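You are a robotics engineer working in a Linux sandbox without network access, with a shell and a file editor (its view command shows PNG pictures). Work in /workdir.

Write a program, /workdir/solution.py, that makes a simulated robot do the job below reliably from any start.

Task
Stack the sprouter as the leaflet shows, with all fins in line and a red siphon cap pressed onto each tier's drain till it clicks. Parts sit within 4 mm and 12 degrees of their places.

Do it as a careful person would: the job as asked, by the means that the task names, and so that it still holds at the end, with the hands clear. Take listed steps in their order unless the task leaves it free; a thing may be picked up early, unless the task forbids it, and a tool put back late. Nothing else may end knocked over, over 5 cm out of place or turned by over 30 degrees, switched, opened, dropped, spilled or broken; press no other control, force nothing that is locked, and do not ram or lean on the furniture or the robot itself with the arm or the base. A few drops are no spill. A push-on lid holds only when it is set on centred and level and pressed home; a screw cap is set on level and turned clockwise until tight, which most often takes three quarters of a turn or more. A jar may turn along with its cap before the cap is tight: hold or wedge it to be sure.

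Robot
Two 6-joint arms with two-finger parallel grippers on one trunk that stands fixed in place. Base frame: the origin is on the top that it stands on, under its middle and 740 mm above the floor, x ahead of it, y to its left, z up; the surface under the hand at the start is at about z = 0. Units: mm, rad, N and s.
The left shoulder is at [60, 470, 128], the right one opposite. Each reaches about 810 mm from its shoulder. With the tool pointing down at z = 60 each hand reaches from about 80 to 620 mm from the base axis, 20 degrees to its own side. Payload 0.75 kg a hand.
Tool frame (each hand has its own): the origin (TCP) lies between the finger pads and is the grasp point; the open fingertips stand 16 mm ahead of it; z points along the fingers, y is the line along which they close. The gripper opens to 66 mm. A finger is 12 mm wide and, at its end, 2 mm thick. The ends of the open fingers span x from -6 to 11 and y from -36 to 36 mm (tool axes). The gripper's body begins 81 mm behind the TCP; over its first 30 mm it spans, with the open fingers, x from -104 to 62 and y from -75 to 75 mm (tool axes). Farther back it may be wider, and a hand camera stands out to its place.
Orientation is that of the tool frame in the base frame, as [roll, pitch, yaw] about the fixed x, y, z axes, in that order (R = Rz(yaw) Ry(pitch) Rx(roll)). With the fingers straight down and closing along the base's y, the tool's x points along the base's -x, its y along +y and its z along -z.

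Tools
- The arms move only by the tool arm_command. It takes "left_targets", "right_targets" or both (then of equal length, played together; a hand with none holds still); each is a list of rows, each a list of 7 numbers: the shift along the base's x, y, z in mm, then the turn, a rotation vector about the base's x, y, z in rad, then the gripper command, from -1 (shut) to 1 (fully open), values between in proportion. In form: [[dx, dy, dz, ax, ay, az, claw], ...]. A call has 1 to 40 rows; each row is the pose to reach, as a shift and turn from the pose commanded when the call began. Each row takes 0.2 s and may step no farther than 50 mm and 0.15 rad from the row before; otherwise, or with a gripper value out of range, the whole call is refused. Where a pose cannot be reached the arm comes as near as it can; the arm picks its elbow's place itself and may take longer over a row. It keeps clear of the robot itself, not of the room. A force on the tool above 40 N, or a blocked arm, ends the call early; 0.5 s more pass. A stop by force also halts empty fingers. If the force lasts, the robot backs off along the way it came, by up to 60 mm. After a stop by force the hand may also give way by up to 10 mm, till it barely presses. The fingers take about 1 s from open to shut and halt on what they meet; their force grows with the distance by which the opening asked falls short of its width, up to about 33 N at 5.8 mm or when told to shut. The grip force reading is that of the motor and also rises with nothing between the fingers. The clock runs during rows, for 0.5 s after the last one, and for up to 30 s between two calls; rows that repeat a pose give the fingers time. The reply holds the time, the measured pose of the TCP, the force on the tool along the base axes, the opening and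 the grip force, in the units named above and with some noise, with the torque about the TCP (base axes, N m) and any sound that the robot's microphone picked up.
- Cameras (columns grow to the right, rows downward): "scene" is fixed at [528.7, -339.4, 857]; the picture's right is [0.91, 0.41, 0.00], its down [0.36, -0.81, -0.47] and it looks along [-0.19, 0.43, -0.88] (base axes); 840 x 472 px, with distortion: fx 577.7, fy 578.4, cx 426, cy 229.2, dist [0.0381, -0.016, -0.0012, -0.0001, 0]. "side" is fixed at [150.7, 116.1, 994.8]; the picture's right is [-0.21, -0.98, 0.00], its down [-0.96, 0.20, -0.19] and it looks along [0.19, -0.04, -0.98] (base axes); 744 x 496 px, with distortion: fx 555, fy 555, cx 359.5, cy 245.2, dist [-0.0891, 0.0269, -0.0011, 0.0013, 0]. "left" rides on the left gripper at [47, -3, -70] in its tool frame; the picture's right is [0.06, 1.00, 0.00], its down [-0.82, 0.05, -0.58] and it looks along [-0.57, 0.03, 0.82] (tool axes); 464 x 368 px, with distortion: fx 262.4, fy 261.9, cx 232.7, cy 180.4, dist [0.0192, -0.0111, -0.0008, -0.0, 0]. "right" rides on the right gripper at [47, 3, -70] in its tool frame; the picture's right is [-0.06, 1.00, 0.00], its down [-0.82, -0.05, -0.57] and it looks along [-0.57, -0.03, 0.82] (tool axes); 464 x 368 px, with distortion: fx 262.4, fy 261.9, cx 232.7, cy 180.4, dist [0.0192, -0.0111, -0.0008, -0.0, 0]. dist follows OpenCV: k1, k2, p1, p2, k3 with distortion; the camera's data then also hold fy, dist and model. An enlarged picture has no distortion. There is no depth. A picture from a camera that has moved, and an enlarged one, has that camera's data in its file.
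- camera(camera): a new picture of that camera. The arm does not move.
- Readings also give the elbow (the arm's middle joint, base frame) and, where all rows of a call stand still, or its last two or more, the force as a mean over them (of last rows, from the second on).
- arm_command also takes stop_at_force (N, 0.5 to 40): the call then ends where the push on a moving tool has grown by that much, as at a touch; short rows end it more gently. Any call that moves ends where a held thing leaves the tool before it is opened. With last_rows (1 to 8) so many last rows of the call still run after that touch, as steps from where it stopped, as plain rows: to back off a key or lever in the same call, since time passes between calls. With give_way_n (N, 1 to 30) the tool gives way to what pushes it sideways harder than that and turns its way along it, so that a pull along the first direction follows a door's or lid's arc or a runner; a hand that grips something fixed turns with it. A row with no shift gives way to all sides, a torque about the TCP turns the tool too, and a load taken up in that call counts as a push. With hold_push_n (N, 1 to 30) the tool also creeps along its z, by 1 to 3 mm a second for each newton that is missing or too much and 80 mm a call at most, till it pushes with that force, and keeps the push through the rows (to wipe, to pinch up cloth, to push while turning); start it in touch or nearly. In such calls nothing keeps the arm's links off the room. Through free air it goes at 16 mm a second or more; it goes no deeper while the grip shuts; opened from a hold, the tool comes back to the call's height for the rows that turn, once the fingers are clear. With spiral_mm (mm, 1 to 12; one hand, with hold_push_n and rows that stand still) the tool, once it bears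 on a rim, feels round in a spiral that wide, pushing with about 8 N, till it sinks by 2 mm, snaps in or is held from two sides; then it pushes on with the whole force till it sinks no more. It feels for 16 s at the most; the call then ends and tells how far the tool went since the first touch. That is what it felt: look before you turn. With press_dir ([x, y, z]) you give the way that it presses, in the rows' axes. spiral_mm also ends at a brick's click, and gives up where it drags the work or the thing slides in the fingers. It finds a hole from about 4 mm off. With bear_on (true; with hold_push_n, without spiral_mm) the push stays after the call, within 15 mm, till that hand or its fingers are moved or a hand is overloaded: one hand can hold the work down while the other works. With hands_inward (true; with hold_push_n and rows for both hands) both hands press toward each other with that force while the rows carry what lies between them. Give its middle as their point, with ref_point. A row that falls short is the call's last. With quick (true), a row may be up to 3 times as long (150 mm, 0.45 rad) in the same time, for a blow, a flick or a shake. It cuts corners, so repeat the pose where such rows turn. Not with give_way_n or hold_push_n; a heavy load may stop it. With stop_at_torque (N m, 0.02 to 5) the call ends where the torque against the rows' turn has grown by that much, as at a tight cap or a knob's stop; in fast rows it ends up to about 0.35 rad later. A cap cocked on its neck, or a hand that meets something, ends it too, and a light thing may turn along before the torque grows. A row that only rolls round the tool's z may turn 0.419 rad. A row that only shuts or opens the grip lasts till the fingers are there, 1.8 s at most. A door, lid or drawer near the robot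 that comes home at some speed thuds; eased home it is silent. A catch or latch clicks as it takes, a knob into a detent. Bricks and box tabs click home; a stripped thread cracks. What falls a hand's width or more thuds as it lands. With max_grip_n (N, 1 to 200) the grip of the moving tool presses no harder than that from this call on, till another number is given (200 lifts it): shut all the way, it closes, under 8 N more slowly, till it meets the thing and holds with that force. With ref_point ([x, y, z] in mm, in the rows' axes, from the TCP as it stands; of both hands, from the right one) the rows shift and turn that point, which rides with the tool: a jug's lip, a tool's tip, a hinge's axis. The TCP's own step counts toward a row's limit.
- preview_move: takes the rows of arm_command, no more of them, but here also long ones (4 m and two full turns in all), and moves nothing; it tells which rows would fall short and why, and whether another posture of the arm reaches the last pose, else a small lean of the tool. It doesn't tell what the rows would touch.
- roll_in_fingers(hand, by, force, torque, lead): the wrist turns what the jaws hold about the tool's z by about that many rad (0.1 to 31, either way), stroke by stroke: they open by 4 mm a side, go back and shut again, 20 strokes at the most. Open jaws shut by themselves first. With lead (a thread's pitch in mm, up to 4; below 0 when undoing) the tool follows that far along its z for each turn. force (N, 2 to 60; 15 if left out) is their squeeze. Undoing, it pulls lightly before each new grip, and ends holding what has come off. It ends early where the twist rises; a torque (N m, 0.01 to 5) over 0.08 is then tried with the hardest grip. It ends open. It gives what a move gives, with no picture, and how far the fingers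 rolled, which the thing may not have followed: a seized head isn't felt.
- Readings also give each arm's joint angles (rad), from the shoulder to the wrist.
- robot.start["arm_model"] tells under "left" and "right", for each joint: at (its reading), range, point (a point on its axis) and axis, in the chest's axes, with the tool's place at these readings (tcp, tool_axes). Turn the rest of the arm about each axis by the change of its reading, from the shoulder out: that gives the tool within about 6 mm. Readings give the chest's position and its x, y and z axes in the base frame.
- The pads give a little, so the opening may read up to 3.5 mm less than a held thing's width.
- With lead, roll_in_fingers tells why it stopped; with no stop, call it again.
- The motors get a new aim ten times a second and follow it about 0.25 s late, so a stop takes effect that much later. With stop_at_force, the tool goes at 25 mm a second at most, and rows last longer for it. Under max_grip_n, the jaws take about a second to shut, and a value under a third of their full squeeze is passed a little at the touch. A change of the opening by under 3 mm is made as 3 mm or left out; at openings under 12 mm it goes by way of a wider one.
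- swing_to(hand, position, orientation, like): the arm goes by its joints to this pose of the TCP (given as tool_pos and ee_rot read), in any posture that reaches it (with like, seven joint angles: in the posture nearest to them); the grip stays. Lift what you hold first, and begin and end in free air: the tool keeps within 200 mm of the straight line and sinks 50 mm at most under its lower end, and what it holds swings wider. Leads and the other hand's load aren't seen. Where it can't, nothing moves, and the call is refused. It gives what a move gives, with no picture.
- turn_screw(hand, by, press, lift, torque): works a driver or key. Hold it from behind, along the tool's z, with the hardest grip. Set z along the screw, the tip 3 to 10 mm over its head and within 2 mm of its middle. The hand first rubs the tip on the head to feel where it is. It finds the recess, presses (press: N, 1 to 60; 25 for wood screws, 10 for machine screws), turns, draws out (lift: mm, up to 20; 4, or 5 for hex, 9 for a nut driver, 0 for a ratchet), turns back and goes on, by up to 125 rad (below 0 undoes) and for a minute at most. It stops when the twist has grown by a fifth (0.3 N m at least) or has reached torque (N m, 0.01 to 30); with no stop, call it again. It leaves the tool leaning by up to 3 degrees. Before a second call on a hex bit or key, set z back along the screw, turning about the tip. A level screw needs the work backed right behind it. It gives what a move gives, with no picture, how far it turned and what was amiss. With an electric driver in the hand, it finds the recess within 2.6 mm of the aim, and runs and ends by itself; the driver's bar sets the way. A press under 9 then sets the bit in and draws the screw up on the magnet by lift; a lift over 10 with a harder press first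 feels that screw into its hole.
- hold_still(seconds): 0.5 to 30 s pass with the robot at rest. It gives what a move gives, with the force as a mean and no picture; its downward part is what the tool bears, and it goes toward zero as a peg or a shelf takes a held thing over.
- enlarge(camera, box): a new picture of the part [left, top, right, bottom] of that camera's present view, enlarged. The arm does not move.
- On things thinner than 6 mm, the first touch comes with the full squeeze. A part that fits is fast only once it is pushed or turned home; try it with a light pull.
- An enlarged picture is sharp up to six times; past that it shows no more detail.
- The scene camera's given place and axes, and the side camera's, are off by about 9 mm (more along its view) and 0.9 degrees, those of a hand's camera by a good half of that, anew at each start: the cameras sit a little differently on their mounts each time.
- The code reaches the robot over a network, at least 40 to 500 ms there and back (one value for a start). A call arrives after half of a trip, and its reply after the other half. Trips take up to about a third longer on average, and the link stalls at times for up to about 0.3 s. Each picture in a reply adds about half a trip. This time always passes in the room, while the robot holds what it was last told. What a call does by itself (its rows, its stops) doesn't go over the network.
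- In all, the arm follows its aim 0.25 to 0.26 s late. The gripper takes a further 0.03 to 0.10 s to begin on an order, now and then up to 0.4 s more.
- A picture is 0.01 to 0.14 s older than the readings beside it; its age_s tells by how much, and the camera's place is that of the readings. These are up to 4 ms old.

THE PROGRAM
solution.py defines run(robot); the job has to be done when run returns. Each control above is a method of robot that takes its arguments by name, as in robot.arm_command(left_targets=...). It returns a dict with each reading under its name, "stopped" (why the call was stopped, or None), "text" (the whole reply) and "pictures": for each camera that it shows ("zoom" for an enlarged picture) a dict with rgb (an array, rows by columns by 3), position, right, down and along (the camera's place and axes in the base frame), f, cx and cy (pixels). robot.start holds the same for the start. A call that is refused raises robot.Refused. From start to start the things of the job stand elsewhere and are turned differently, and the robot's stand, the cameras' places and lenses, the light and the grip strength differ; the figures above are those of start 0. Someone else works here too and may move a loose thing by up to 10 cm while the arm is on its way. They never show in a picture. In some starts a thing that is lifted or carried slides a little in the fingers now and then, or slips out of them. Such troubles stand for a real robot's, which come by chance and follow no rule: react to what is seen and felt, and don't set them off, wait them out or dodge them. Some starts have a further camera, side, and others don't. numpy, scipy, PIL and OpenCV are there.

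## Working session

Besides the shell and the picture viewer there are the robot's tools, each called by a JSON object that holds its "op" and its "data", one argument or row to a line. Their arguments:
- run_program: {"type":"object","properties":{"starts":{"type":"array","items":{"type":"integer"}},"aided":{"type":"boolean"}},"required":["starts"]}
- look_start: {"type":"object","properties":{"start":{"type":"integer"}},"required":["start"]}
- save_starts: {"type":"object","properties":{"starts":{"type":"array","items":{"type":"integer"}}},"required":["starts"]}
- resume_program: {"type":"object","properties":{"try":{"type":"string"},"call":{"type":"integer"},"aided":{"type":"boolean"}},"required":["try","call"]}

Start 0 reads:
t: 0.0
left_tool_pos: [355.9, 218.6, 213.8]
left_ee_rot: [3.128, -0.018, 3.136]
left_force: [0.4, -0.2, -0.1]
left_torque: [-0.02, -0.01, 0.0]
left_finger_gap: 66.0
left_grip_force: 0.0
left_joint angles: [0.705, 0.112, 0.0, 1.478, 0.0, 1.573, 0.698]
left_elbow: [131.1, 410.0, 419.1]
right_tool_pos: [326.5, -131.0, 238.0]
right_ee_rot: [-3.124, -0.014, -3.135]
right_force: [0.3, -0.3, -0.6]
right_torque: [-0.02, 0.02, 0.02]
right_finger_gap: 66.0
right_grip_force: 0.0
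right_joint angles: [0.904, 0.272, 0.0, 1.176, 0.002, 1.716, 0.895]
right_elbow: [145.3, -361.9, 401.0]
chest position: [-0.2, -0.0, 128.1]
chest axes: [[1.0, 0.0, 0.0], [0.0, 1.0, 0.0], [0.0, 0.0, 1.0]]
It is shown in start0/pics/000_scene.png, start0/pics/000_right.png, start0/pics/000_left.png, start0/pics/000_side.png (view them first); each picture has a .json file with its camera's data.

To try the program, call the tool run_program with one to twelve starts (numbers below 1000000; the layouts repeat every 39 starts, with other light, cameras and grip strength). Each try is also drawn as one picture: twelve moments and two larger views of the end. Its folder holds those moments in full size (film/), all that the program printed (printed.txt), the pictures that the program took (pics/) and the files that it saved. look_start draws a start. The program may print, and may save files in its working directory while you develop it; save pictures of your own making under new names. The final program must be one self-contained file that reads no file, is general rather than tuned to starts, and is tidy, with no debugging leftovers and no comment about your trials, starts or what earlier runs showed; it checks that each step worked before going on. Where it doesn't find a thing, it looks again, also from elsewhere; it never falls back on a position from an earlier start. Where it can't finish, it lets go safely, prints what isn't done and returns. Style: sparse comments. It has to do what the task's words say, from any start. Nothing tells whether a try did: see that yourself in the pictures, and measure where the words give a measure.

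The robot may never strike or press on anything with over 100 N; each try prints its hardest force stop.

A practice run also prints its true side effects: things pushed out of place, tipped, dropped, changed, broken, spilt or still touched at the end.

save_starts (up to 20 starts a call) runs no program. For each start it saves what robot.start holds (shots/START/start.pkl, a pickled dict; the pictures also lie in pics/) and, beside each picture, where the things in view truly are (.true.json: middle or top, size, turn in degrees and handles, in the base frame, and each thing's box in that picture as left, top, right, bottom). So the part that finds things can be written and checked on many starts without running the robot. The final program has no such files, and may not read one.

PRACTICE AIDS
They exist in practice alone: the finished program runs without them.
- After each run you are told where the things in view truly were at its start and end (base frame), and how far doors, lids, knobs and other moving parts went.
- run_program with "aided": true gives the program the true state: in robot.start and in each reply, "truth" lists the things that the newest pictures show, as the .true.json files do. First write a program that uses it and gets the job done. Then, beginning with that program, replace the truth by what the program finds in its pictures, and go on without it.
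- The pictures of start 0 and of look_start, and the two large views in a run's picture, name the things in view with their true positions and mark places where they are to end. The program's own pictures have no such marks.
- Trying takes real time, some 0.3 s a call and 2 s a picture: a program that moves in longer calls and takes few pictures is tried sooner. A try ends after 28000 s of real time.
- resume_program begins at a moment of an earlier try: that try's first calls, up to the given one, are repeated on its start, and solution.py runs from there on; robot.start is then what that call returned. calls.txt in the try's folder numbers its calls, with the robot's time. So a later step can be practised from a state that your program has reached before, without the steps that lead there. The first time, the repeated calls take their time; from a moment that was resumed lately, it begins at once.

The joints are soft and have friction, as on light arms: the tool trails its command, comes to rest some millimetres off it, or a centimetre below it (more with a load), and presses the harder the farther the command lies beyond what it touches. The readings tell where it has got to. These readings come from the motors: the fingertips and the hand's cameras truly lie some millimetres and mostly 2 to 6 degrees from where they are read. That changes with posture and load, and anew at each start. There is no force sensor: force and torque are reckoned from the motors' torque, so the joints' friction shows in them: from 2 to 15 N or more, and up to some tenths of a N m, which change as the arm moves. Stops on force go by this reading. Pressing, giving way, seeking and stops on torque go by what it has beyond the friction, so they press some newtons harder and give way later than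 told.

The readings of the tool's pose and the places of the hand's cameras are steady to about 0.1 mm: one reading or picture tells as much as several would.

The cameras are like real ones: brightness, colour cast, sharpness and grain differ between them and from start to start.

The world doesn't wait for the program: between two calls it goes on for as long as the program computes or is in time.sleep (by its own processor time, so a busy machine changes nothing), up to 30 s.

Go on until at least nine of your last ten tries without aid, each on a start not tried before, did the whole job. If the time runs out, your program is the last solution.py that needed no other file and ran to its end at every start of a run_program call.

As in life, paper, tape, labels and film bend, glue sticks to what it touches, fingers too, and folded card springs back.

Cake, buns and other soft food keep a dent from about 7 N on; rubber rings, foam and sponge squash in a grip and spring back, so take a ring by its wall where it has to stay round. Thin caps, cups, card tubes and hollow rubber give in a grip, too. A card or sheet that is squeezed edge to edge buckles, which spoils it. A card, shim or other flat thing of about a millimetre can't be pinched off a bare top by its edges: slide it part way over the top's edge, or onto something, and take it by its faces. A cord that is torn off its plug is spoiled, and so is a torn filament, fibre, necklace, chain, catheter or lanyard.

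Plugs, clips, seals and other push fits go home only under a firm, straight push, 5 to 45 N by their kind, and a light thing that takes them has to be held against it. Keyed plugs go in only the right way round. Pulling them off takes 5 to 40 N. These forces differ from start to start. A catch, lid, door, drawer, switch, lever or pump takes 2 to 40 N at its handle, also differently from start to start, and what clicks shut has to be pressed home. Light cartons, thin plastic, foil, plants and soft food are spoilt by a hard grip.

```bash
cd /workdir; ls -laR . | head -50; cat start0/pics/*.json; nproc; python3 -V
```

```text
.:
total 16
drwxr-xr-x  4 agent agent 4096 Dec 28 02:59 .
drwxr-xr-x 22 root  root  4096 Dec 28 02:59 ..
drwxr-xr-x  2 agent agent 4096 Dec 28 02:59 pics
drwxr-xr-x  3 agent agent 4096 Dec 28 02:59 start0

./pics:
total 8
drwxr-xr-x 2 agent agent 4096 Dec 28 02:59 .
drwxr-xr-x 4 agent agent 4096 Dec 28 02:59 ..

./start0:
total 12
drwxr-xr-x 3 agent agent 4096 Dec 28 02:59 .
drwxr-xr-x 4 agent agent 4096 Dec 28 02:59 ..
drwxr-xr-x 2 agent agent 4096 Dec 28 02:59 pics

./start0/pics:
total 1664
drwxr-xr-x 2 agent agent   4096 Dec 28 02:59 .
drwxr-xr-x 3 agent agent   4096 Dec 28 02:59 ..
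-rw-r--r-- 1 agent agent    271 Jan  1  1970 000_left.json
-rw-r--r-- 1 agent agent 206978 Jan  1  1970 000_left.png
-rw-r--r-- 1 agent agent    275 Jan  1  1970 000_right.json
-rw-r--r-- 1 agent agent 260928 Jan  1  1970 000_right.png
-rw-r--r-- 1 agent agent    274 Jan  1  1970 000_scene.json
-rw-r--r-- 1 agent agent 586972 Jan  1  1970 000_scene.png
-rw-r--r-- 1 agent agent    275 Jan  1  1970 000_side.json
-rw-r--r-- 1 agent agent 615256 Jan  1  1970 000_side.png
{"position": [309.6, 215.1, 283.5], "right": [-0.0543, 0.9984, 0.0148], "down": [0.8262, 0.0366, 0.5622], "along": [0.5607, 0.0427, -0.8268], "f": 262.4, "cx": 232.7, "cy": 180.4, "fy": 261.9, "dist": [0.0192, -0.0111, -0.0008, -0.0, 0], "model": "radial", "age_s": 0.05}{"position": [280.7, -127.0, 308.3], "right": [0.0526, 0.9985, -0.0176], "down": [0.8249, -0.0334, 0.5643], "along": [0.5628, -0.0441, -0.8254], "f": 262.4, "cx": 232.7, "cy": 180.4, "fy": 261.9, "dist": [0.0192, -0.0111, -0.0008, -0.0, 0], "model": "radial", "age_s": 0.026}{"position": [528.7, -339.4, 857.0], "right": [0.9119, 0.4104, 0.0], "down": [0.3625, -0.8054, -0.4691], "along": [-0.1925, 0.4277, -0.8832], "f": 577.7, "cx": 426.0, "cy": 229.2, "fy": 578.4, "dist": [0.0381, -0.016, -0.0012, -0.0001, 0], "model": "radial", "age_s": 0.031}{"position": [150.7, 116.1, 994.8], "right": [-0.2053, -0.9787, 0.0], "down": [-0.9602, 0.2014, -0.1936], "along": [0.1895, -0.0397, -0.9811], "f": 555.0, "cx": 359.5, "cy": 245.2, "fy": 555.0, "dist": [-0.0891, 0.0269, -0.0011, 0.0013, 0], "model": "radial", "age_s": 0.044}2
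Python 3.13.15
```

View /workdir/start0/pics/000_scene.png

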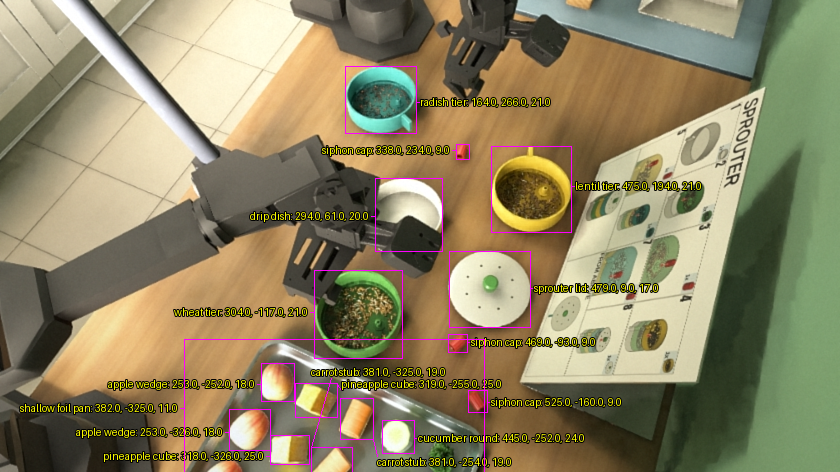

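View /workdir/start0/pics/000_side.png

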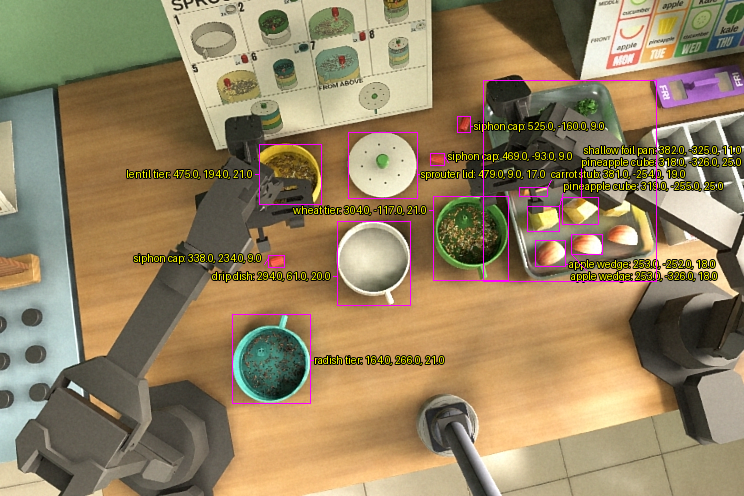

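View /workdir/start0/pics/000_left.png

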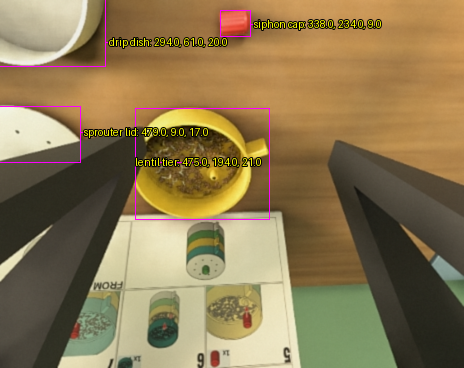

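View /workdir/start0/pics/000_right.png

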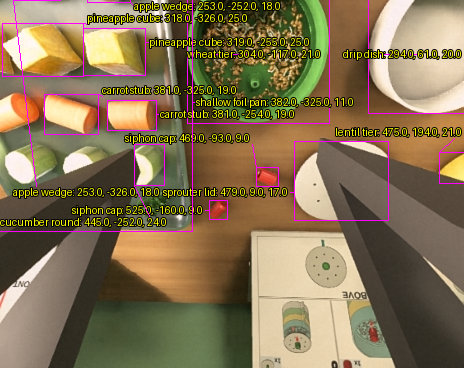

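{"op": "save_starts", "data": {
  "starts": [0,1,2,3,4,5,6,7,8,9,10,11,12,13,14,15,16,17,18,19]
}}

```text
shots/0: start.pkl, pics/000_scene.true.json, pics/000_right.true.json, pics/000_left.true.json, pics/000_side.true.json
shots/1: start.pkl, pics/000_scene.true.json, pics/000_right.true.json, pics/000_left.true.json, pics/000_side.true.json
shots/2: start.pkl, pics/000_scene.true.json, pics/000_right.true.json, pics/000_left.true.json, pics/000_side.true.json
shots/3: start.pkl, pics/000_scene.true.json, pics/000_right.true.json, pics/000_left.true.json, pics/000_side.true.json
shots/4: start.pkl, pics/000_scene.true.json, pics/000_right.true.json, pics/000_left.true.json, pics/000_side.true.json
shots/5: start.pkl, pics/000_scene.true.json, pics/000_right.true.json, pics/000_left.true.json, pics/000_side.true.json
shots/6: start.pkl, pics/000_scene.true.json, pics/000_right.true.json, pics/000_left.true.json, pics/000_side.true.json
shots/7: start.pkl, pics/000_scene.true.json, pics/000_right.true.json, pics/000_left.true.json, pics/000_side.true.json
shots/8: start.pkl, pics/000_scene.true.json, pics/000_right.true.json, pics/000_left.true.json, pics/000_side.true.json
shots/9: start.pkl, pics/000_scene.true.json, pics/000_right.true.json, pics/000_left.true.json, pics/000_side.true.json
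shots/10: start.pkl, pics/000_scene.true.json, pics/000_right.true.json, pics/000_left.true.json, pics/000_side.true.json
shots/11: start.pkl, pics/000_scene.true.json, pics/000_right.true.json, pics/000_left.true.json, pics/000_side.true.json
shots/12: start.pkl, pics/000_scene.true.json, pics/000_right.true.json, pics/000_left.true.json, pics/000_side.true.json
shots/13: start.pkl, pics/000_scene.true.json, pics/000_right.true.json, pics/000_left.true.json, pics/000_side.true.json
shots/14: start.pkl, pics/000_scene.true.json, pics/000_right.true.json, pics/000_left.true.json, pics/000_side.true.json
shots/15: start.pkl, pics/000_scene.true.json, pics/000_right.true.json, pics/000_left.true.json, pics/000_side.true.json
shots/16: start.pkl, pics/000_scene.true.json, pics/000_right.true.json, pics/000_left.true.json, pics/000_side.true.json
shots/17: start.pkl, pics/000_scene.true.json, pics/000_right.true.json, pics/000_left.true.json, pics/000_side.true.json
shots/18: start.pkl, pics/000_scene.true.json, pics/000_right.true.json, pics/000_left.true.json, pics/000_side.true.json
shots/19: start.pkl, pics/000_scene.true.json, pics/000_right.true.json, pics/000_left.true.json, pics/000_side.true.json
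```

{"op": "save_starts", "data": {
  "starts": [20,21,22,23,24,25,26,27,28,29,30,31,32,33,34,35,36,37,38,39]
}}

```text
shots/20: start.pkl, pics/000_scene.true.json, pics/000_right.true.json, pics/000_left.true.json, pics/000_side.true.json
shots/21: start.pkl, pics/000_scene.true.json, pics/000_right.true.json, pics/000_left.true.json, pics/000_side.true.json
shots/22: start.pkl, pics/000_scene.true.json, pics/000_right.true.json, pics/000_left.true.json, pics/000_side.true.json
shots/23: start.pkl, pics/000_scene.true.json, pics/000_right.true.json, pics/000_left.true.json, pics/000_side.true.json
shots/24: start.pkl, pics/000_scene.true.json, pics/000_right.true.json, pics/000_left.true.json, pics/000_side.true.json
shots/25: start.pkl, pics/000_scene.true.json, pics/000_right.true.json, pics/000_left.true.json, pics/000_side.true.json
shots/26: start.pkl, pics/000_scene.true.json, pics/000_right.true.json, pics/000_left.true.json, pics/000_side.true.json
shots/27: start.pkl, pics/000_scene.true.json, pics/000_right.true.json, pics/000_left.true.json, pics/000_side.true.json
shots/28: start.pkl, pics/000_scene.true.json, pics/000_right.true.json, pics/000_left.true.json, pics/000_side.true.json
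shots/29: start.pkl, pics/000_scene.true.json, pics/000_right.true.json, pics/000_left.true.json, pics/000_side.true.json
shots/30: start.pkl, pics/000_scene.true.json, pics/000_right.true.json, pics/000_left.true.json, pics/000_side.true.json
shots/31: start.pkl, pics/000_scene.true.json, pics/000_right.true.json, pics/000_left.true.json, pics/000_side.true.json
shots/32: start.pkl, pics/000_scene.true.json, pics/000_right.true.json, pics/000_left.true.json, pics/000_side.true.json
shots/33: start.pkl, pics/000_scene.true.json, pics/000_right.true.json, pics/000_left.true.json, pics/000_side.true.json
shots/34: start.pkl, pics/000_scene.true.json, pics/000_right.true.json, pics/000_left.true.json, pics/000_side.true.json
shots/35: start.pkl, pics/000_scene.true.json, pics/000_right.true.json, pics/000_left.true.json, pics/000_side.true.json
shots/36: start.pkl, pics/000_scene.true.json, pics/000_right.true.json, pics/000_left.true.json, pics/000_side.true.json
shots/37: start.pkl, pics/000_scene.true.json, pics/000_right.true.json, pics/000_left.true.json, pics/000_side.true.json
shots/38: start.pkl, pics/000_scene.true.json, pics/000_right.true.json, pics/000_left.true.json, pics/000_side.true.json
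shots/39: start.pkl, pics/000_scene.true.json, pics/000_right.true.json, pics/000_left.true.json, pics/000_side.true.json
```

```bash
cd /workdir; ls -R shots/0; cat shots/0/pics/000_scene.true.json; python3 -c "
import pickle
d=pickle.load(open('shots/0/start.pkl','rb'))
for k,v in d.items():
    if k=='pictures':
        for c,p in v.items(): print(c,{a:(b.shape if a=='rgb' else b) for a,b in p.items()})
    else: print(k,v)
"
```

```text
shots/0:
pics
start.pkl

shots/0/pics:
000_left.json
000_left.png
000_left.true.json
000_right.json
000_right.png
000_right.true.json
000_scene.json
000_scene.png
000_scene.true.json
000_side.json
000_side.png
000_side.true.json
{"time_s": 0.0, "things": [{"name": "drip dish", "centre": [294.0, 61.0, 20.0], "size": [128.0, 150.0, 40.0], "yaw": -80.0, "tilt": 0, "foot_top_z": [0.0, 40.0], "box": [375, 178, 442, 251]}, {"name": "wheat tier", "centre": [304.0, -117.0, 21.0], "size": [127.0, 149.0, 42.0], "yaw": -88.0, "tilt": 0, "foot_top_z": [0.0, 42.0], "box": [314, 270, 402, 358]}, {"name": "lentil tier", "centre": [475.0, 194.0, 21.0], "size": [140.0, 127.0, 42.0], "yaw": -40.0, "tilt": 0, "foot_top_z": [0.0, 42.0], "box": [491, 146, 571, 232]}, {"name": "radish tier", "centre": [164.0, 266.0, 21.0], "size": [140.0, 127.0, 42.0], "yaw": -56.0, "tilt": 0, "foot_top_z": [0.0, 42.0], "box": [345, 66, 416, 133]}, {"name": "sprouter lid", "centre": [479.0, 9.0, 17.0], "size": [128.0, 128.0, 34.0], "yaw": -93.0, "tilt": 0, "foot_top_z": [0.0, 34.0], "box": [449, 251, 530, 327]}, {"name": "siphon cap", "centre": [525.0, -160.0, 9.0], "size": [18.0, 18.0, 25.0], "yaw": 75.0, "tilt": 90, "foot_top_z": [0.0, 18.0], "box": [468, 390, 487, 412]}, {"name": "siphon cap", "centre": [469.0, -93.0, 9.0], "size": [18.0, 18.0, 25.0], "yaw": -7.0, "tilt":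 90, "foot_top_z": [0.0, 18.0], "box": [448, 334, 467, 352]}, {"name": "siphon cap", "centre": [338.0, 234.0, 9.0], "size": [18.0, 18.0, 25.0], "yaw": 24.0, "tilt": 90, "foot_top_z": [0.0, 18.0], "box": [456, 144, 469, 159]}, {"name": "pineapple cube", "centre": [319.0, -255.0, 25.0], "size": [37.0, 43.0, 41.0], "yaw": -89.0, "tilt": 0, "foot_top_z": [4.0, 45.0], "box": [295, 383, 337, 417]}, {"name": "carrot stub", "centre": [381.0, -254.0, 19.0], "size": [46.0, 33.0, 30.0], "yaw": -89.0, "tilt": 0, "foot_top_z": [4.0, 34.0], "box": [340, 398, 373, 439]}, {"name": "apple wedge", "centre": [253.0, -252.0, 18.0], "size": [53.0, 41.0, 28.0], "yaw": -68.0, "tilt": 0, "foot_top_z": [4.0, 32.0], "box": [261, 363, 294, 401]}, {"name": "cucumber round", "centre": [445.0, -252.0, 24.0], "size": [44.0, 43.0, 39.0], "yaw": -69.0, "tilt": 0, "foot_top_z": [4.0, 43.0], "box": [382, 420, 414, 453]}, {"name": "pineapple cube", "centre": [318.0, -326.0, 25.0], "size": [37.0, 43.0, 41.0], "yaw": -66.0, "tilt": 0, "foot_top_z": [4.0, 45.0], "box": [270, 435, 309, 464]}, {"name": "carrot stub", "centre": [381.0, -325.0, 19.0], "size": [46.0, 33.0, 30.0], "yaw": -111.0, "tilt": 0, "foot_top_z": [4.0, 34.0], "box": [311, 447, 352, 473]}, {"name": "apple wedge", "centre": [253.0, -326.0, 18.0], "size": [53.0, 41.0, 28.0], "yaw": -108.0, "tilt": 0, "foot_top_z": [4.0, 32.0], "box": [229, 409, 270, 450]}, {"name": "shallow foil pan", "centre": [382.0, -325.0, 11.0], "size": [245.0, 345.0, 22.0], "yaw": -90.0, "tilt": 0, "foot_top_z": [0.0, 22.0], "box": [184, 339, 484, 474]}]}stopped None
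text t: 0.0
left_tool_pos: [355.9, 218.6, 213.8]
left_ee_rot: [3.128, -0.018, 3.136]
left_force: [0.4, -0.2, -0.1]
left_torque: [-0.02, -0.01, 0.0]
left_finger_gap: 66.0
left_grip_force: 0.0
left_joint angles: [0.705, 0.112, 0.0, 1.478, 0.0, 1.573, 0.698]
left_elbow: [131.1, 410.0, 419.1]
right_tool_pos: [326.5, -131.0, 238.0]
right_ee_rot: [-3.124, -0.014, -3.135]
right_force: [0.3, -0.3, -0.6]
right_torque: [-0.02, 0.02, 0.02]
right_finger_gap: 66.0
right_grip_force: 0.0
right_joint angles: [0.904, 0.272, 0.0, 1.176, 0.002, 1.716, 0.895]
right_elbow: [145.3, -361.9, 401.0]
chest position: [-0.2, -0.0, 128.1]
chest axes: [[1.0, 0.0, 0.0], [0.0, 1.0, 0.0], [0.0, 0.0, 1.0]]
t 0.0
left_tool_pos [355.9, 218.6, 213.8]
left_ee_rot [3.128, -0.018, 3.136]
left_force [0.4, -0.2, -0.1]
left_torque [-0.02, -0.01, 0.0]
left_finger_gap 66.0
left_grip_force 0.0
left_joint angles [0.705, 0.112, 0.0, 1.478, 0.0, 1.573, 0.698]
left_elbow [131.1, 410.0, 419.1]
right_tool_pos [326.5, -131.0, 238.0]
right_ee_rot [-3.124, -0.014, -3.135]
right_force [0.3, -0.3, -0.6]
right_torque [-0.02, 0.02, 0.02]
right_finger_gap 66.0
right_grip_force 0.0
right_joint angles [0.904, 0.272, 0.0, 1.176, 0.002, 1.716, 0.895]
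right_elbow [145.3, -361.9, 401.0]
chest position [-0.2, -0.0, 128.1]
chest axes [[1.0, 0.0, 0.0], [0.0, 1.0, 0.0], [0.0, 0.0, 1.0]]
scene {'position': array([ 528.7, -339.4,  857. ]), 'right': array([0.9119, 0.4104, 0.    ]), 'down': array([ 0.3625, -0.8054, -0.4691]), 'along': array([-0.1925,  0.4277, -0.8832]), 'f': 577.7, 'cx': 426.0, 'cy': 229.2, 'fy': 578.4, 'dist': array([ 0.0381, -0.016 , -0.0012, -0.0001,  0.    ]), 'model': 'radial', 'age_s': 0.031, 'rgb': (472, 840, 3)}
right {'position': array([ 280.7, -127. ,  308.3]), 'right': array([ 0.0526,  0.9985, -0.0176]), 'down': array([ 0.8249, -0.0334,  0.5643]), 'along': array([ 0.5628, -0.0441, -0.8254]), 'f': 262.4, 'cx': 232.7, 'cy': 180.4, 'fy': 261.9, 'dist': array([ 0.0192, -0.0111, -0.0008, -0.    ,  0.    ]), 'model': 'radial', 'age_s': 0.026, 'rgb': (368, 464, 3)}
left {'position': array([309.6, 215.1, 283.5]), 'right': array([-0.0543,  0.9984,  0.0148]), 'down': array([0.8262, 0.0366, 0.5622]), 'along': array([ 0.5607,  0.0427, -0.8268]), 'f': 262.4, 'cx': 232.7, 'cy': 180.4, 'fy': 261.9, 'dist': array([ 0.0192, -0.0111, -0.0008, -0.    ,  0.    ]), 'model': 'radial', 'age_s': 0.05, 'rgb': (368, 464, 3)}
side {'position': array([150.7, 116.1, 994.8]), 'right': array([-0.2053, -0.9787,  0.    ]), 'down': array([-0.9602,  0.2014, -0.1936]), 'along': array([ 0.1895, -0.0397, -0.9811]), 'f': 555.0, 'cx': 359.5, 'cy': 245.2, 'fy': 555.0, 'dist': array([-0.0891,  0.0269, -0.0011,  0.0013,  0.    ]), 'model': 'radial', 'age_s': 0.044, 'rgb': (496, 744, 3)}
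arm_model {'left': {'at': [0.70441, 0.1124, 0.0, 1.47864, 0.00087, 1.57254, 0.69866], 'range': [[-3.05433, 3.05433], [-1.81514, 1.22173], [0.0, 0.0], [0.03491, 3.10669], [-3.05433, 3.05433], [-1.8326, 2.19911], [-3.05433, 3.05433]], 'point': [[60.0, 470.0, -48.0], [60.0, 470.0, 0.0], [60.0, 470.0, 0.0], [130.7, 409.9, 291.5], [283.1, 280.4, 287.4], [359.3, 215.7, 285.4], [357.5, 217.1, 180.7]], 'axis': [[0.0, 0.0, -1.0], [0.6476, 0.762, 0.0], [0.0, 0.0, 0.0], [0.6476, 0.762, 0.0], [-0.7619, 0.6474, 0.0203], [0.6475, 0.762, -0.0008], [0.0173, -0.0137, 0.9998]], 'slides': [False, False, False, False, False, False, False], 'tcp': [355.9, 218.4, 85.7], 'tool_axes': [[-0.9999, 0.0048, 0.0166], [0.005, 0.9999, 0.0136], [-0.0165, 0.0137, -0.9998]]}, 'right': {'at': [0.90408, 0.27192, 0.0, 1.17635, 0.00157, 1.71618, 0.8957], 'range': [[-3.05433, 3.05433], [-1.81514, 1.22173], [0.0, 0.0], [0.03491, 3.10669], [-3.05433, 3.05433], [-1.8326, 2.19911], [-3.05433, 3.05433]], 'point': [[60.0, -470.0, -48.0], [60.0, -470.0, 0.0], [60.0, -470.0, 0.0], [145.3, -361.6, 273.0], [268.1, -205.6, 297.5], [329.5, -127.6, 309.7], [327.9, -129.4, 205.0]], 'axis': [[0.0, 0.0, 1.0], [-0.7858, 0.6185, 0.0], [0.0, 0.0, 0.0], [-0.7858, 0.6185, 0.0], [0.6138, 0.7799, 0.1223], [-0.7859, 0.6183, 0.0015], [-0.0152, -0.017, -0.9997]], 'slides': [False, False, False, False, False, False, False], 'tcp': [326.5, -131.0, 110.0], 'tool_axes': [[-0.9999, -0.0075, 0.0146], [-0.0078, 0.9998, -0.0168], [-0.0144, -0.0169, -0.9998]]}}
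```

```bash
cd /workdir; mkdir -p v; cat > mont.py <<'E'
import sys,pickle,cv2,numpy as np
def load(s): return pickle.load(open(f'shots/{s}/start.pkl','rb'))
def mont(ims,cols,w,h):
    rows=(len(ims)+cols-1)//cols
    M=np.zeros((rows*h,cols*w,3),np.uint8)
    for i,im in enumerate(ims):
        s=min(w/im.shape[1],h/im.shape[0])
        im=cv2.resize(im,None,fx=s,fy=s,interpolation=cv2.INTER_AREA if s<1 else cv2.INTER_CUBIC)[:h,:w]
        M[i//cols*h:i//cols*h+im.shape[0],i%cols*w:i%cols*w+im.shape[1]]=im
    return M
def save(n,im): cv2.imwrite(n,im[:,:,::-1])
if __name__=='__main__':
    for k in range(0,40,6):
        ims=[]
        for s in range(k,min(k+6,40)):
            im=load(s)['pictures']['scene']['rgb'].copy()
            cv2.putText(im,str(s),(5,25),0,1,(255,0,255),2);ims.append(im)
        save(f'v/sc{k}.png',mont(ims,2,840,472))
    for s in range(40):
        d=load(s);p=d['pictures']
        print(s,[(c,p[c]['rgb'].shape[:2],np.round(p[c]['position']).tolist(),p[c]['f']) for c in p if c in('scene','side')],p['left']['rgb'].shape[:2],p['left']['f'],d['chest position'])
E
python3 mont.py
```

```text
0 [('scene', (472, 840), [529.0, -339.0, 857.0], 577.7), ('side', (496, 744), [151.0, 116.0, 995.0], 555.0)] (368, 464) 262.4 [-0.2, -0.0, 128.1]
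1 [('scene', (472, 840), [33.0, -274.0, 856.0], 551.2), ('side', (496, 744), [187.0, 801.0, 630.0], 615.8)] (368, 464) 262.4 [-0.0, -0.1, 127.9]
2 [('scene', (472, 840), [626.0, -382.0, 669.0], 539.5), ('side', (496, 744), [66.0, -717.0, 880.0], 631.7)] (368, 464) 262.4 [-0.1, -0.1, 128.1]
3 [('scene', (472, 840), [87.0, -400.0, 838.0], 640.4), ('side', (496, 744), [67.0, 753.0, 726.0], 566.2)] (368, 464) 262.4 [0.1, 0.3, 128.0]
4 [('scene', (472, 840), [-86.0, -875.0, 1075.0], 640.4), ('side', (496, 744), [538.0, -671.0, 833.0], 631.7)] (368, 464) 262.4 [0.1, -0.0, 128.0]
5 [('scene', (472, 840), [-107.0, -266.0, 774.0], 594.4), ('side', (496, 744), [655.0, -226.0, 841.0], 513.2)] (368, 464) 262.4 [-0.0, -0.2, 127.9]
6 [('scene', (472, 840), [140.0, -325.0, 874.0], 640.4), ('side', (496, 744), [515.0, 687.0, 796.0], 577.1)] (368, 464) 262.4 [-0.1, 0.1, 128.0]
7 [('scene', (472, 840), [87.0, 811.0, 618.0], 557.6), ('side', (496, 744), [401.0, 1473.0, 1020.0], 631.7)] (368, 464) 262.4 [0.1, 0.1, 127.9]
8 [('scene', (472, 840), [296.0, 860.0, 717.0], 532.0), ('side', (496, 744), [72.0, 246.0, 1033.0], 544.8)] (368, 464) 262.4 [0.1, 0.0, 127.9]
9 [('scene', (472, 840), [-70.0, 791.0, 575.0], 604.8), ('side', (496, 744), [563.0, 1145.0, 779.0], 631.7)] (368, 464) 262.4 [-0.2, -0.2, 128.1]
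10 [('scene', (472, 840), [61.0, 816.0, 586.0], 640.4), ('side', (496, 744), [248.0, -617.0, 586.0], 626.1)] (368, 464) 262.4 [0.0, 0.0, 127.8]
11 [('scene', (472, 840), [167.0, 858.0, 627.0], 558.9), ('side', (496, 744), [674.0, -391.0, 627.0], 546.4)] (368, 464) 262.4 [0.0, -0.2, 128.0]
12 [('scene', (472, 840), [-83.0, -520.0, 1147.0], 640.4), ('side', (496, 744), [635.0, -314.0, 871.0], 517.7)] (368, 464) 262.4 [0.1, 0.2, 127.9]
13 [('scene', (472, 840), [-269.0, -675.0, 1411.0], 640.4), ('side', (496, 744), [657.0, -405.0, 695.0], 548.7)] (368, 464) 262.4 [0.1, 0.1, 128.0]
14 [('scene', (472, 840), [9.0, -614.0, 1124.0], 640.4), ('side', (496, 744), [-248.0, 686.0, 1125.0], 631.7)] (368, 464) 262.4 [-0.0, -0.0, 127.9]
15 [('scene', (472, 840), [662.0, 505.0, 769.0], 514.0), ('side', (496, 744), [50.0, -750.0, 950.0], 631.7)] (368, 464) 262.4 [0.1, -0.1, 128.0]
16 [('scene', (472, 840), [-26.0, -511.0, 1162.0], 640.4), ('side', (496, 744), [-181.0, 715.0, 1124.0], 631.7)] (368, 464) 262.4 [0.0, 0.0, 128.0]
17 [('scene', (472, 840), [74.0, -482.0, 822.0], 640.4), ('side', (496, 744), [534.0, 642.0, 764.0], 567.5)] (368, 464) 262.4 [-0.0, -0.1, 128.1]
18 [('scene', (472, 840), [-128.0, -875.0, 1043.0], 640.4), ('side', (496, 744), [-320.0, 751.0, 1043.0], 631.7)] (368, 464) 262.4 [-0.1, -0.1, 127.9]
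19 [('scene', (472, 840), [653.0, 558.0, 829.0], 501.8), ('side', (496, 744), [48.0, -617.0, 1078.0], 631.7)] (368, 464) 262.4 [-0.1, -0.0, 127.9]
20 [('scene', (472, 840), [675.0, 548.0, 872.0], 550.8), ('side', (496, 744), [109.0, -392.0, 872.0], 609.3)] (368, 464) 262.4 [0.1, -0.1, 128.0]
21 [('scene', (472, 840), [55.0, 575.0, 771.0], 449.2), ('side', (496, 744), [-262.0, -561.0, 1020.0], 631.7)] (368, 464) 262.4 [-0.1, -0.1, 127.9]
22 [('scene', (472, 840), [438.0, 1126.0, 845.0], 640.4), ('side', (496, 744), [-232.0, 820.0, 1012.0], 631.7)] (368, 464) 262.4 [-0.0, 0.1, 128.0]
23 [('scene', (472, 840), [-42.0, 510.0, 814.0], 636.6), ('side', (496, 744), [619.0, 843.0, 1043.0], 631.7)] (368, 464) 262.4 [-0.0, -0.1, 127.9]
24 [('scene', (472, 840), [-173.0, -413.0, 578.0], 640.4), ('side', (496, 744), [-307.0, 1361.0, 940.0], 631.7)] (368, 464) 262.4 [-0.1, 0.0, 128.1]
25 [('scene', (472, 840), [509.0, 1130.0, 828.0], 640.4), ('side', (496, 744), [169.0, -606.0, 642.0], 631.7)] (368, 464) 262.4 [-0.1, -0.2, 128.0]
26 [('scene', (472, 840), [660.0, 573.0, 746.0], 616.2), ('side', (496, 744), [-230.0, -616.0, 984.0], 631.7)] (368, 464) 262.4 [0.1, 0.0, 128.0]
27 [('scene', (472, 840), [-94.0, -569.0, 839.0], 640.4), ('side', (496, 744), [166.0, 852.0, 638.0], 575.3)] (368, 464) 262.4 [-0.1, -0.1, 128.1]
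28 [('scene', (472, 840), [44.0, -374.0, 852.0], 608.8), ('side', (496, 744), [-30.0, 574.0, 857.0], 564.4)] (368, 464) 262.4 [-0.1, 0.1, 127.8]
29 [('scene', (472, 840), [-53.0, -473.0, 962.0], 640.4), ('side', (496, 744), [672.0, -697.0, 1245.0], 631.7)] (368, 464) 262.4 [0.1, 0.2, 128.0]
30 [('scene', (472, 840), [-189.0, -416.0, 1100.0], 640.4), ('side', (496, 744), [627.0, -468.0, 639.0], 533.3)] (368, 464) 262.4 [-0.0, -0.0, 128.0]
31 [('scene', (472, 840), [623.0, -446.0, 744.0], 538.3), ('side', (496, 744), [-422.0, -842.0, 1242.0], 631.7)] (368, 464) 262.4 [0.0, -0.1, 128.1]
32 [('scene', (472, 840), [-161.0, 873.0, 1014.0], 640.4), ('side', (496, 744), [532.0, 1082.0, 863.0], 631.7)] (368, 464) 262.4 [0.1, -0.1, 127.9]
33 [('scene', (472, 840), [-42.0, -656.0, 1007.0], 640.4), ('side', (496, 744), [-247.0, 565.0, 1283.0], 631.7)] (368, 464) 262.4 [0.1, -0.0, 128.0]
34 [('scene', (472, 840), [-104.0, 1107.0, 815.0], 640.4), ('side', (496, 744), [533.0, 723.0, 786.0], 501.5)] (368, 464) 262.4 [0.1, -0.2, 128.0]
35 [('scene', (472, 840), [417.0, 862.0, 589.0], 598.9), ('side', (496, 744), [-220.0, -515.0, 326.0], 631.7)] (368, 464) 262.4 [-0.0, -0.0, 128.0]
36 [('scene', (472, 840), [157.0, -374.0, 792.0], 613.4), ('side', (496, 744), [487.0, 828.0, 570.0], 547.0)] (368, 464) 262.4 [-0.1, 0.1, 128.0]
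37 [('scene', (472, 840), [-158.0, -446.0, 1120.0], 640.4), ('side', (496, 744), [601.0, 481.0, 840.0], 552.5)] (368, 464) 262.4 [0.0, 0.2, 128.0]
38 [('scene', (472, 840), [-193.0, -405.0, 575.0], 640.4), ('side', (496, 744), [17.0, 795.0, 575.0], 631.7)] (368, 464) 262.4 [0.0, 0.0, 128.1]
39 [('scene', (472, 840), [243.0, 637.0, 798.0], 640.4), ('side', (496, 744), [-339.0, -744.0, 1355.0], 631.7)] (368, 464) 262.4 [-0.1, 0.1, 128.0]
```

View /workdir/v/sc0.png

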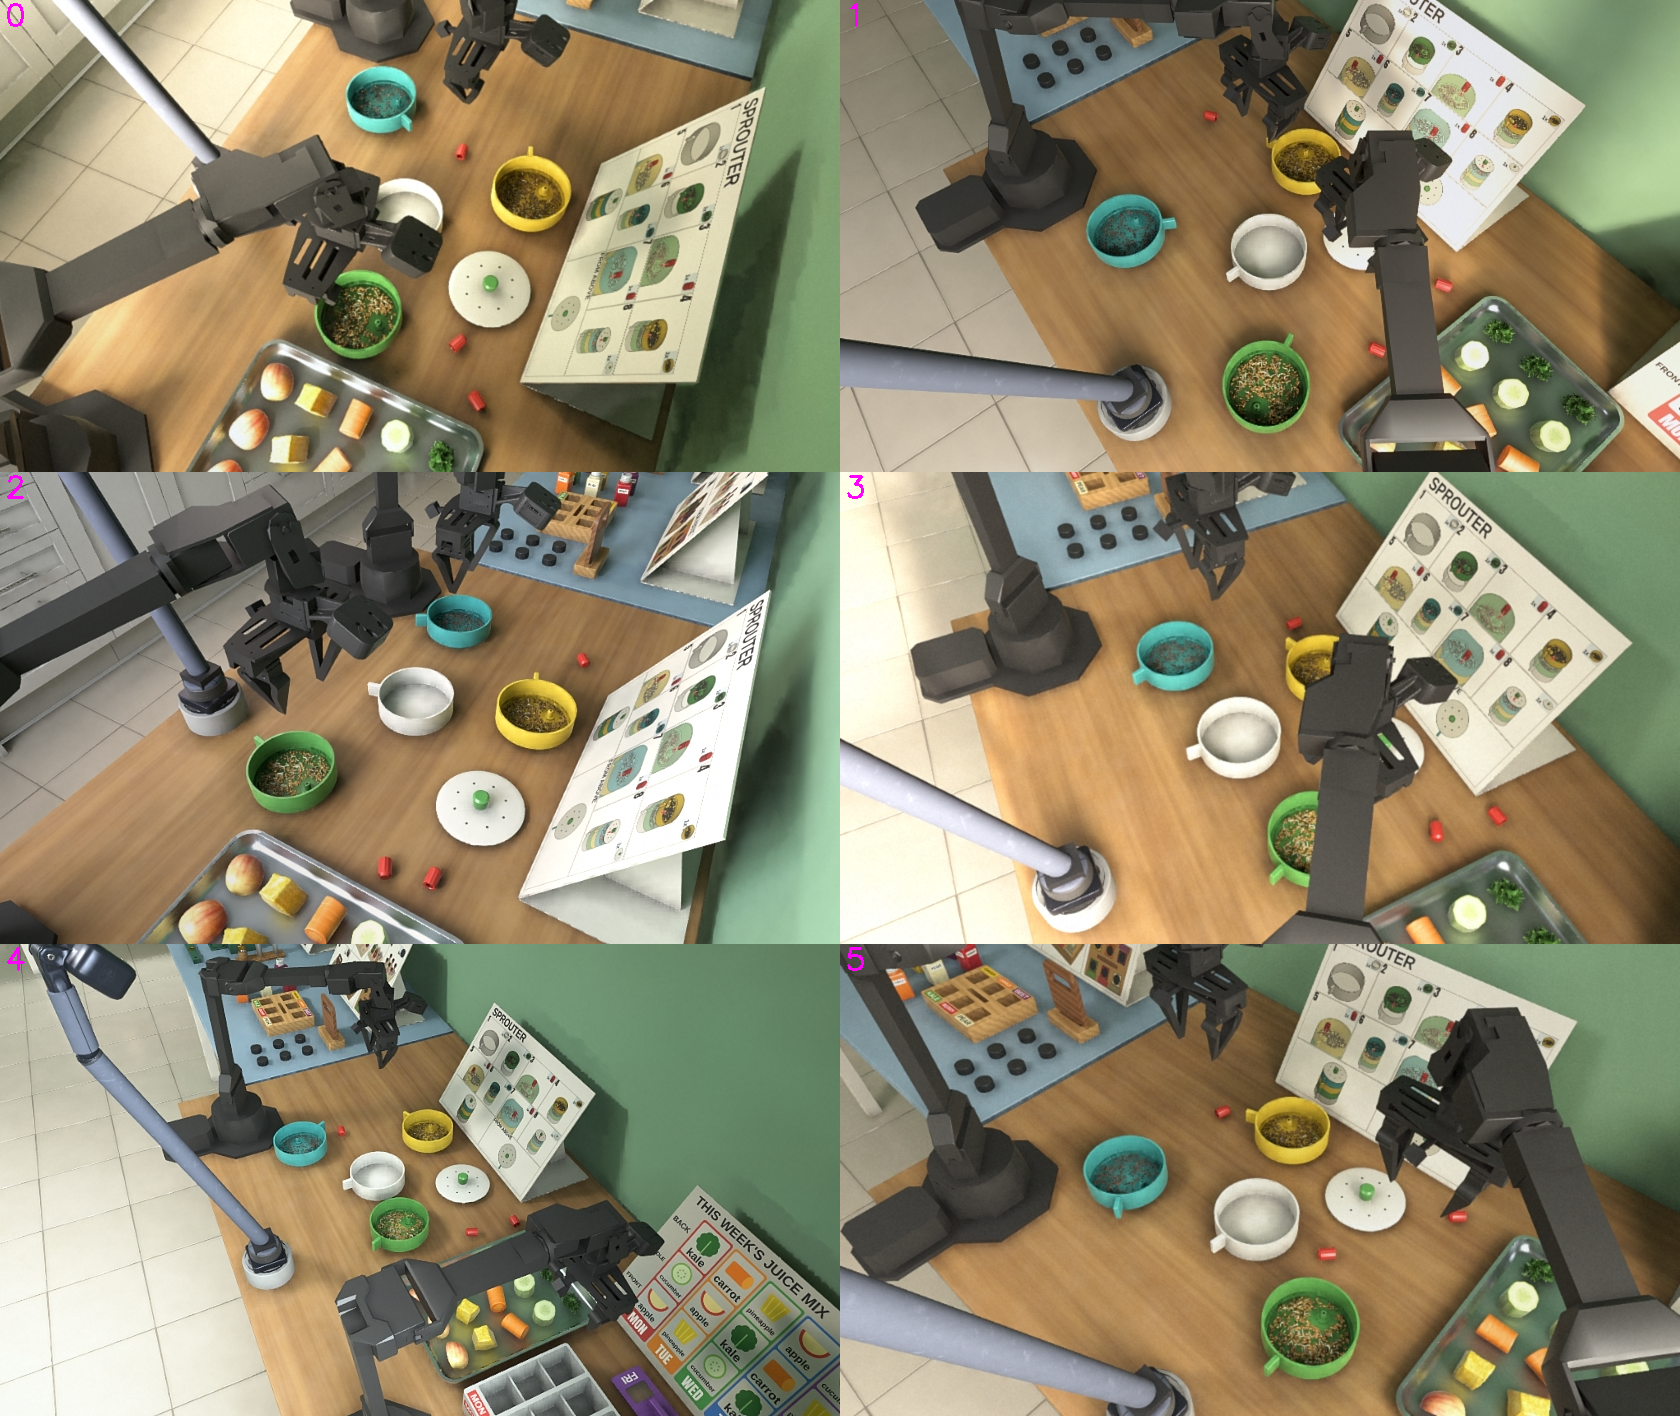

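```bash
cd /workdir; cat > tr.py <<'E'
import json,glob
def truth(s):
    T={}
    for f in glob.glob(f'shots/{s}/pics/*.true.json'):
        for t in json.load(open(f))['things']:
            T[(t['name'],tuple(t['centre']))]=t
    return list(T.values())
if __name__=='__main__':
    for s in range(40):
        T=truth(s)
        o=[]
        for n in ['drip dish','wheat tier','lentil tier','radish tier','sprouter lid','siphon cap','shallow foil pan']:
            for t in T:
                if t['name']==n: o.append(f"{n[:3]}({t['centre'][0]:.0f},{t['centre'][1]:.0f},{t['yaw']:.0f}"+(f",t{t['tilt']}" if n=='siphon cap' and t['tilt']!=90 else '')+")")
        print(s,' '.join(o))
    names={}
    for s in range(40):
        for t in truth(s): names.setdefault(t['name'],set()).add(tuple(t['size']))
    for n in names: print(n,list(names[n])[:8])
E
python3 tr.py
cat > solution.py <<'E'
import numpy as np
def run(robot):
    r=robot.enlarge(camera='scene',box=[380,0,780,330])
    print(r['text'])
    print({k:v for k,v in r['pictures']['zoom'].items() if k!='rgb'})
    r=robot.enlarge(camera='scene',box=[490,0,790,330])
    r=robot.enlarge(camera='side',box=[0,0,744,496])
E
```

```text
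0 dri(294,61,-80) whe(304,-117,-88) len(475,194,-40) rad(164,266,-56) spr(479,9,-93) sip(525,-160,75) sip(469,-93,-7) sip(338,234,24) sha(382,-325,-90)
1 dri(299,81,-90) whe(177,-94,116) len(475,194,-40) rad(141,258,-58) spr(458,12,-93) sip(506,-142,-131) sip(342,-155,46) sip(408,404,52)
2 dri(279,172,-79) whe(193,-45,-102) len(475,244,-40) rad(248,411,-179) spr(474,40,-96) sip(405,-109,-132) sip(467,-90,23) sip(507,427,-128) sha(382,-275,-90)
3 dri(285,129,-91) whe(306,-78,-69) len(475,194,-40) rad(261,330,165) spr(491,20,-90) sip(578,-151,20) sip(484,-135,169) sip(492,323,116) sha(382,-325,-90)
4 dri(292,146,-90) whe(276,-23,-64) len(475,244,-40) rad(180,330,-2) spr(479,49,-93) sip(527,-108,13) sip(425,-95,86) sip(286,349,-177)
5 dri(290,109,-97) whe(205,-66,-91) len(475,194,-40) rad(218,322,-169) spr(456,14,-91) sip(330,-7,65) sip(524,-113,62) sip(441,321,-85)
6 dri(295,124,-93) whe(278,-54,-97) len(475,194,-40) rad(200,337,-114) spr(474,-3,-107) sip(459,-121,-34) sip(532,-138,62) sip(425,374,-170) sha(382,-325,-90)
7 dri(273,138,-71) whe(185,-91,-66) len(475,194,-40) rad(288,427,3) spr(480,7,-94) sip(382,-102,132) sip(429,-98,133) sip(429,390,-172) sha(382,-325,-90)
8 dri(304,100,-90) whe(158,-80,-138) len(463,275,-49) rad(264,305,-23) spr(423,-66,-96) sip(536,-101,102) sip(597,-161,77) sip(393,454,-92)
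9 dri(279,112,-73) whe(281,-84,-62) len(475,194,-40) rad(302,402,20) spr(477,-8,-98) sip(420,-146,-96) sip(471,-142,128) sip(494,346,-9) sha(382,-325,-90)
10 dri(268,112,-128) whe(222,-92,75) len(475,194,-40) rad(228,328,99) spr(457,-30,-88) sip(537,-133,12) sip(405,-125,-93) sip(483,325,17) sha(382,-325,-90)
11 dri(268,114,-84) whe(145,-48,-86) len(460,248,-38) rad(229,291,-94) spr(468,47,-78) sip(329,-109,57,t0) sip(497,-67,-6) sip(349,473,57) sha(382,-275,-90)
12 dri(286,86,-103) whe(244,-89,-100) len(475,194,-40) rad(221,334,-133) spr(461,-25,-92) sip(578,-159,28) sip(468,-154,44) sip(343,273,-171) sha(382,-325,-90)
13 dri(273,130,-77) whe(262,-46,105) len(475,244,-40) rad(211,330,151) spr(454,32,-85) sip(540,-92,-58) sip(486,-72,67) sip(375,406,71) sha(382,-275,-90)
14 dri(264,94,-92) whe(290,-87,132) len(475,194,-40) rad(173,279,-120) spr(488,12,-86) sip(471,-111,58) sip(593,-154,133) sip(406,413,-26)
15 dri(302,56,84) whe(308,-148,8) len(472,263,0) rad(212,300,1) spr(482,6,-82) sip(532,-103,-19) sip(469,-185,131) sip(434,372,-113) sha(382,-375,-90)
16 dri(282,109,-73) whe(252,-88,81) len(475,194,-40) rad(251,307,-6) spr(475,0,-82) sip(569,-144,-152) sip(447,-137,-124) sip(449,402,-77) sha(382,-325,-90)
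17 dri(254,52,-85) whe(296,-146,-73) len(443,146,-30) rad(196,232,154) spr(480,-62,-80) sip(422,-188,-118) sip(559,-203,-59) sip(439,323,-94) sha(382,-375,-90)
18 dri(280,179,-89) whe(182,-13,-82) len(472,260,-44) rad(227,400,-87) spr(397,-29,-119) sip(534,-66,-33) sip(585,-104,149) sip(549,427,-119)
19 dri(264,111,-101) whe(260,-93,-74) len(468,268,-43) rad(216,278,5) spr(449,-15,-93) sip(485,-159,-179) sip(398,-132,-62) sip(423,441,-123) sha(382,-325,-90)
20 dri(240,110,-84) whe(210,-75,170) len(475,194,-40) rad(277,346,-163) spr(481,-18,-102) sip(371,-40,-71) sip(584,-139,81) sip(451,415,-107) sha(382,-325,-90)
21 dri(271,48,-89) whe(236,-140,-142) len(475,144,-40) rad(161,248,-74) spr(483,-72,-83) sip(361,-103,-135) sip(502,-212,45) sip(472,276,48) sha(382,-375,-90)
22 dri(289,139,-86) whe(213,-82,-112) len(475,194,-40) rad(223,320,62) spr(452,7,-87) sip(554,-159,8) sip(367,-118,175) sip(556,379,-100) sha(382,-325,-90)
23 dri(274,106,-97) whe(244,-80,-157) len(450,370,117) rad(239,325,-177) spr(439,2,-90) sip(351,235,175) sip(406,124,83) sip(154,197,46)
24 dri(276,100,-54) whe(250,-96,-177) len(475,194,-40) rad(255,348,163) spr(479,-20,-84) sip(378,-54,-26) sip(480,-141,133) sip(315,229,66) sha(382,-325,-90)
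25 dri(294,95,-86) whe(249,-93,-76) len(475,194,-40) rad(308,325,140) spr(470,-15,-104) sip(550,-172,140) sip(480,-156,-68) sip(454,349,125)
26 dri(257,84,-96) whe(274,-93,-167) len(475,194,-40) rad(163,257,-17) spr(466,11,-85) sip(516,-89,76) sip(515,-170,-107) sip(434,333,-106) sha(382,-325,-90)
27 dri(267,115,-84) whe(181,-74,-128) len(475,194,-40) rad(232,410,-74) spr(490,8,-91) sip(492,-116,28) sip(587,-146,122) sip(479,368,-22)
28 dri(294,110,-90) whe(198,-79,112) len(475,194,-40) rad(267,294,32) spr(410,-89,-115) sip(538,-106,-5) sip(583,-166,-149) sip(410,423,-85)
29 dri(258,114,-94) whe(299,-86,110) len(463,256,-57) rad(144,316,36) spr(490,-9,-93) sip(433,-108,107) sip(422,-155,7) sip(325,337,56) sha(382,-325,-90)
30 dri(287,155,-78) whe(196,-41,67) len(475,244,-40) rad(295,386,90) spr(469,37,-88) sip(532,-99,-27) sip(339,5,121) sip(399,387,-91) sha(382,-275,-90)
31 dri(288,118,-84) whe(217,-82,-165) len(475,194,-40) rad(268,299,-16) spr(454,-18,-91) sip(348,-100,51) sip(540,-158,62) sip(439,322,165)
32 dri(244,88,29) whe(266,-93,-87) len(474,225,-38) rad(241,291,-149) spr(452,17,-91) sip(513,-157,-173) sip(426,-86,-153) sip(440,397,63) sha(382,-325,-90)
33 dri(234,112,93) whe(241,-86,127) len(460,216,-32) rad(181,311,68) spr(454,25,-108) sip(520,-148,90) sip(494,-100,-4) sip(436,440,-63)
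34 dri(278,117,99) whe(196,-54,-78) len(472,238,-46) rad(184,313,118) spr(482,7,-84) sip(398,-100,15) sip(521,-153,-55) sip(502,444,179) sha(382,-325,-90)
35 dri(278,139,-73) whe(199,-75,61) len(475,194,-40) rad(265,350,-98) spr(465,-10,-105) sip(460,-122,-4) sip(531,-139,112) sip(447,315,-59) sha(382,-325,-90)
36 dri(271,90,-84) whe(244,-95,172) len(462,211,-52) rad(261,299,-125) spr(472,18,-80) sip(367,-105,-65) sip(435,-140,-9) sip(369,447,138) sha(382,-325,-90)
37 dri(261,90,131) whe(238,-101,-78) len(475,208,-40) rad(154,291,-158) spr(458,-8,-85) sip(358,-121,128) sip(447,-149,-57) sip(359,335,-98) sha(382,-325,-90)
38 dri(297,104,-84) whe(276,-80,-74) len(475,194,-40) rad(245,368,-177) spr(468,-17,-93) sip(499,-159,-71) sip(454,-169,163) sip(345,332,13) sha(382,-325,-90)
39 dri(294,61,-80) whe(304,-117,-88) len(475,194,-40) rad(164,267,-56) spr(479,9,-93) sip(525,-160,75) sip(469,-93,-7) sip(338,234,24) sha(382,-325,-90)
drip dish [(128.0, 150.0, 40.0)]
wheat tier [(127.0, 149.0, 42.0)]
lentil tier [(140.0, 127.0, 42.0)]
radish tier [(140.0, 127.0, 42.0)]
sprouter lid [(128.0, 128.0, 34.0)]
siphon cap [(18.0, 18.0, 25.0)]
pineapple cube [(37.0, 43.0, 41.0)]
carrot stub [(46.0, 33.0, 30.0)]
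apple wedge [(53.0, 41.0, 28.0)]
cucumber round [(44.0, 43.0, 39.0)]
shallow foil pan [(245.0, 345.0, 22.0)]
kale floret [(48.0, 37.0, 38.0)]
sprouter leaflet [(420.0, 193.0, 265.0)]
week box [(332.0, 212.0, 60.0)]
juice mix chart [(420.0, 193.0, 265.0)]
```

```bash
cd /workdir; cat > solution.py <<'E'
import numpy as np
def run(robot):
    r=robot.enlarge(camera='scene',box=[480,0,800,330])
    print(r['text'])
    print({k:(v if k!='rgb' else v.shape) for k,v in r['pictures']['zoom'].items()})
    r=robot.enlarge(camera='scene',box=[500,20,660,180])
    r=robot.enlarge(camera='scene',box=[620,80,780,240])
    r=robot.enlarge(camera='scene',box=[560,160,720,320])
    r=robot.enlarge(camera='scene',box=[560,290,700,400])
    r=robot.enlarge(camera='scene',box=[280,130,400,230])
    r=robot.enlarge(camera='scene',box=[330,210,460,320])
    r=robot.enlarge(camera='scene',box=[430,130,530,230])
E
```

```text
(no output)
```

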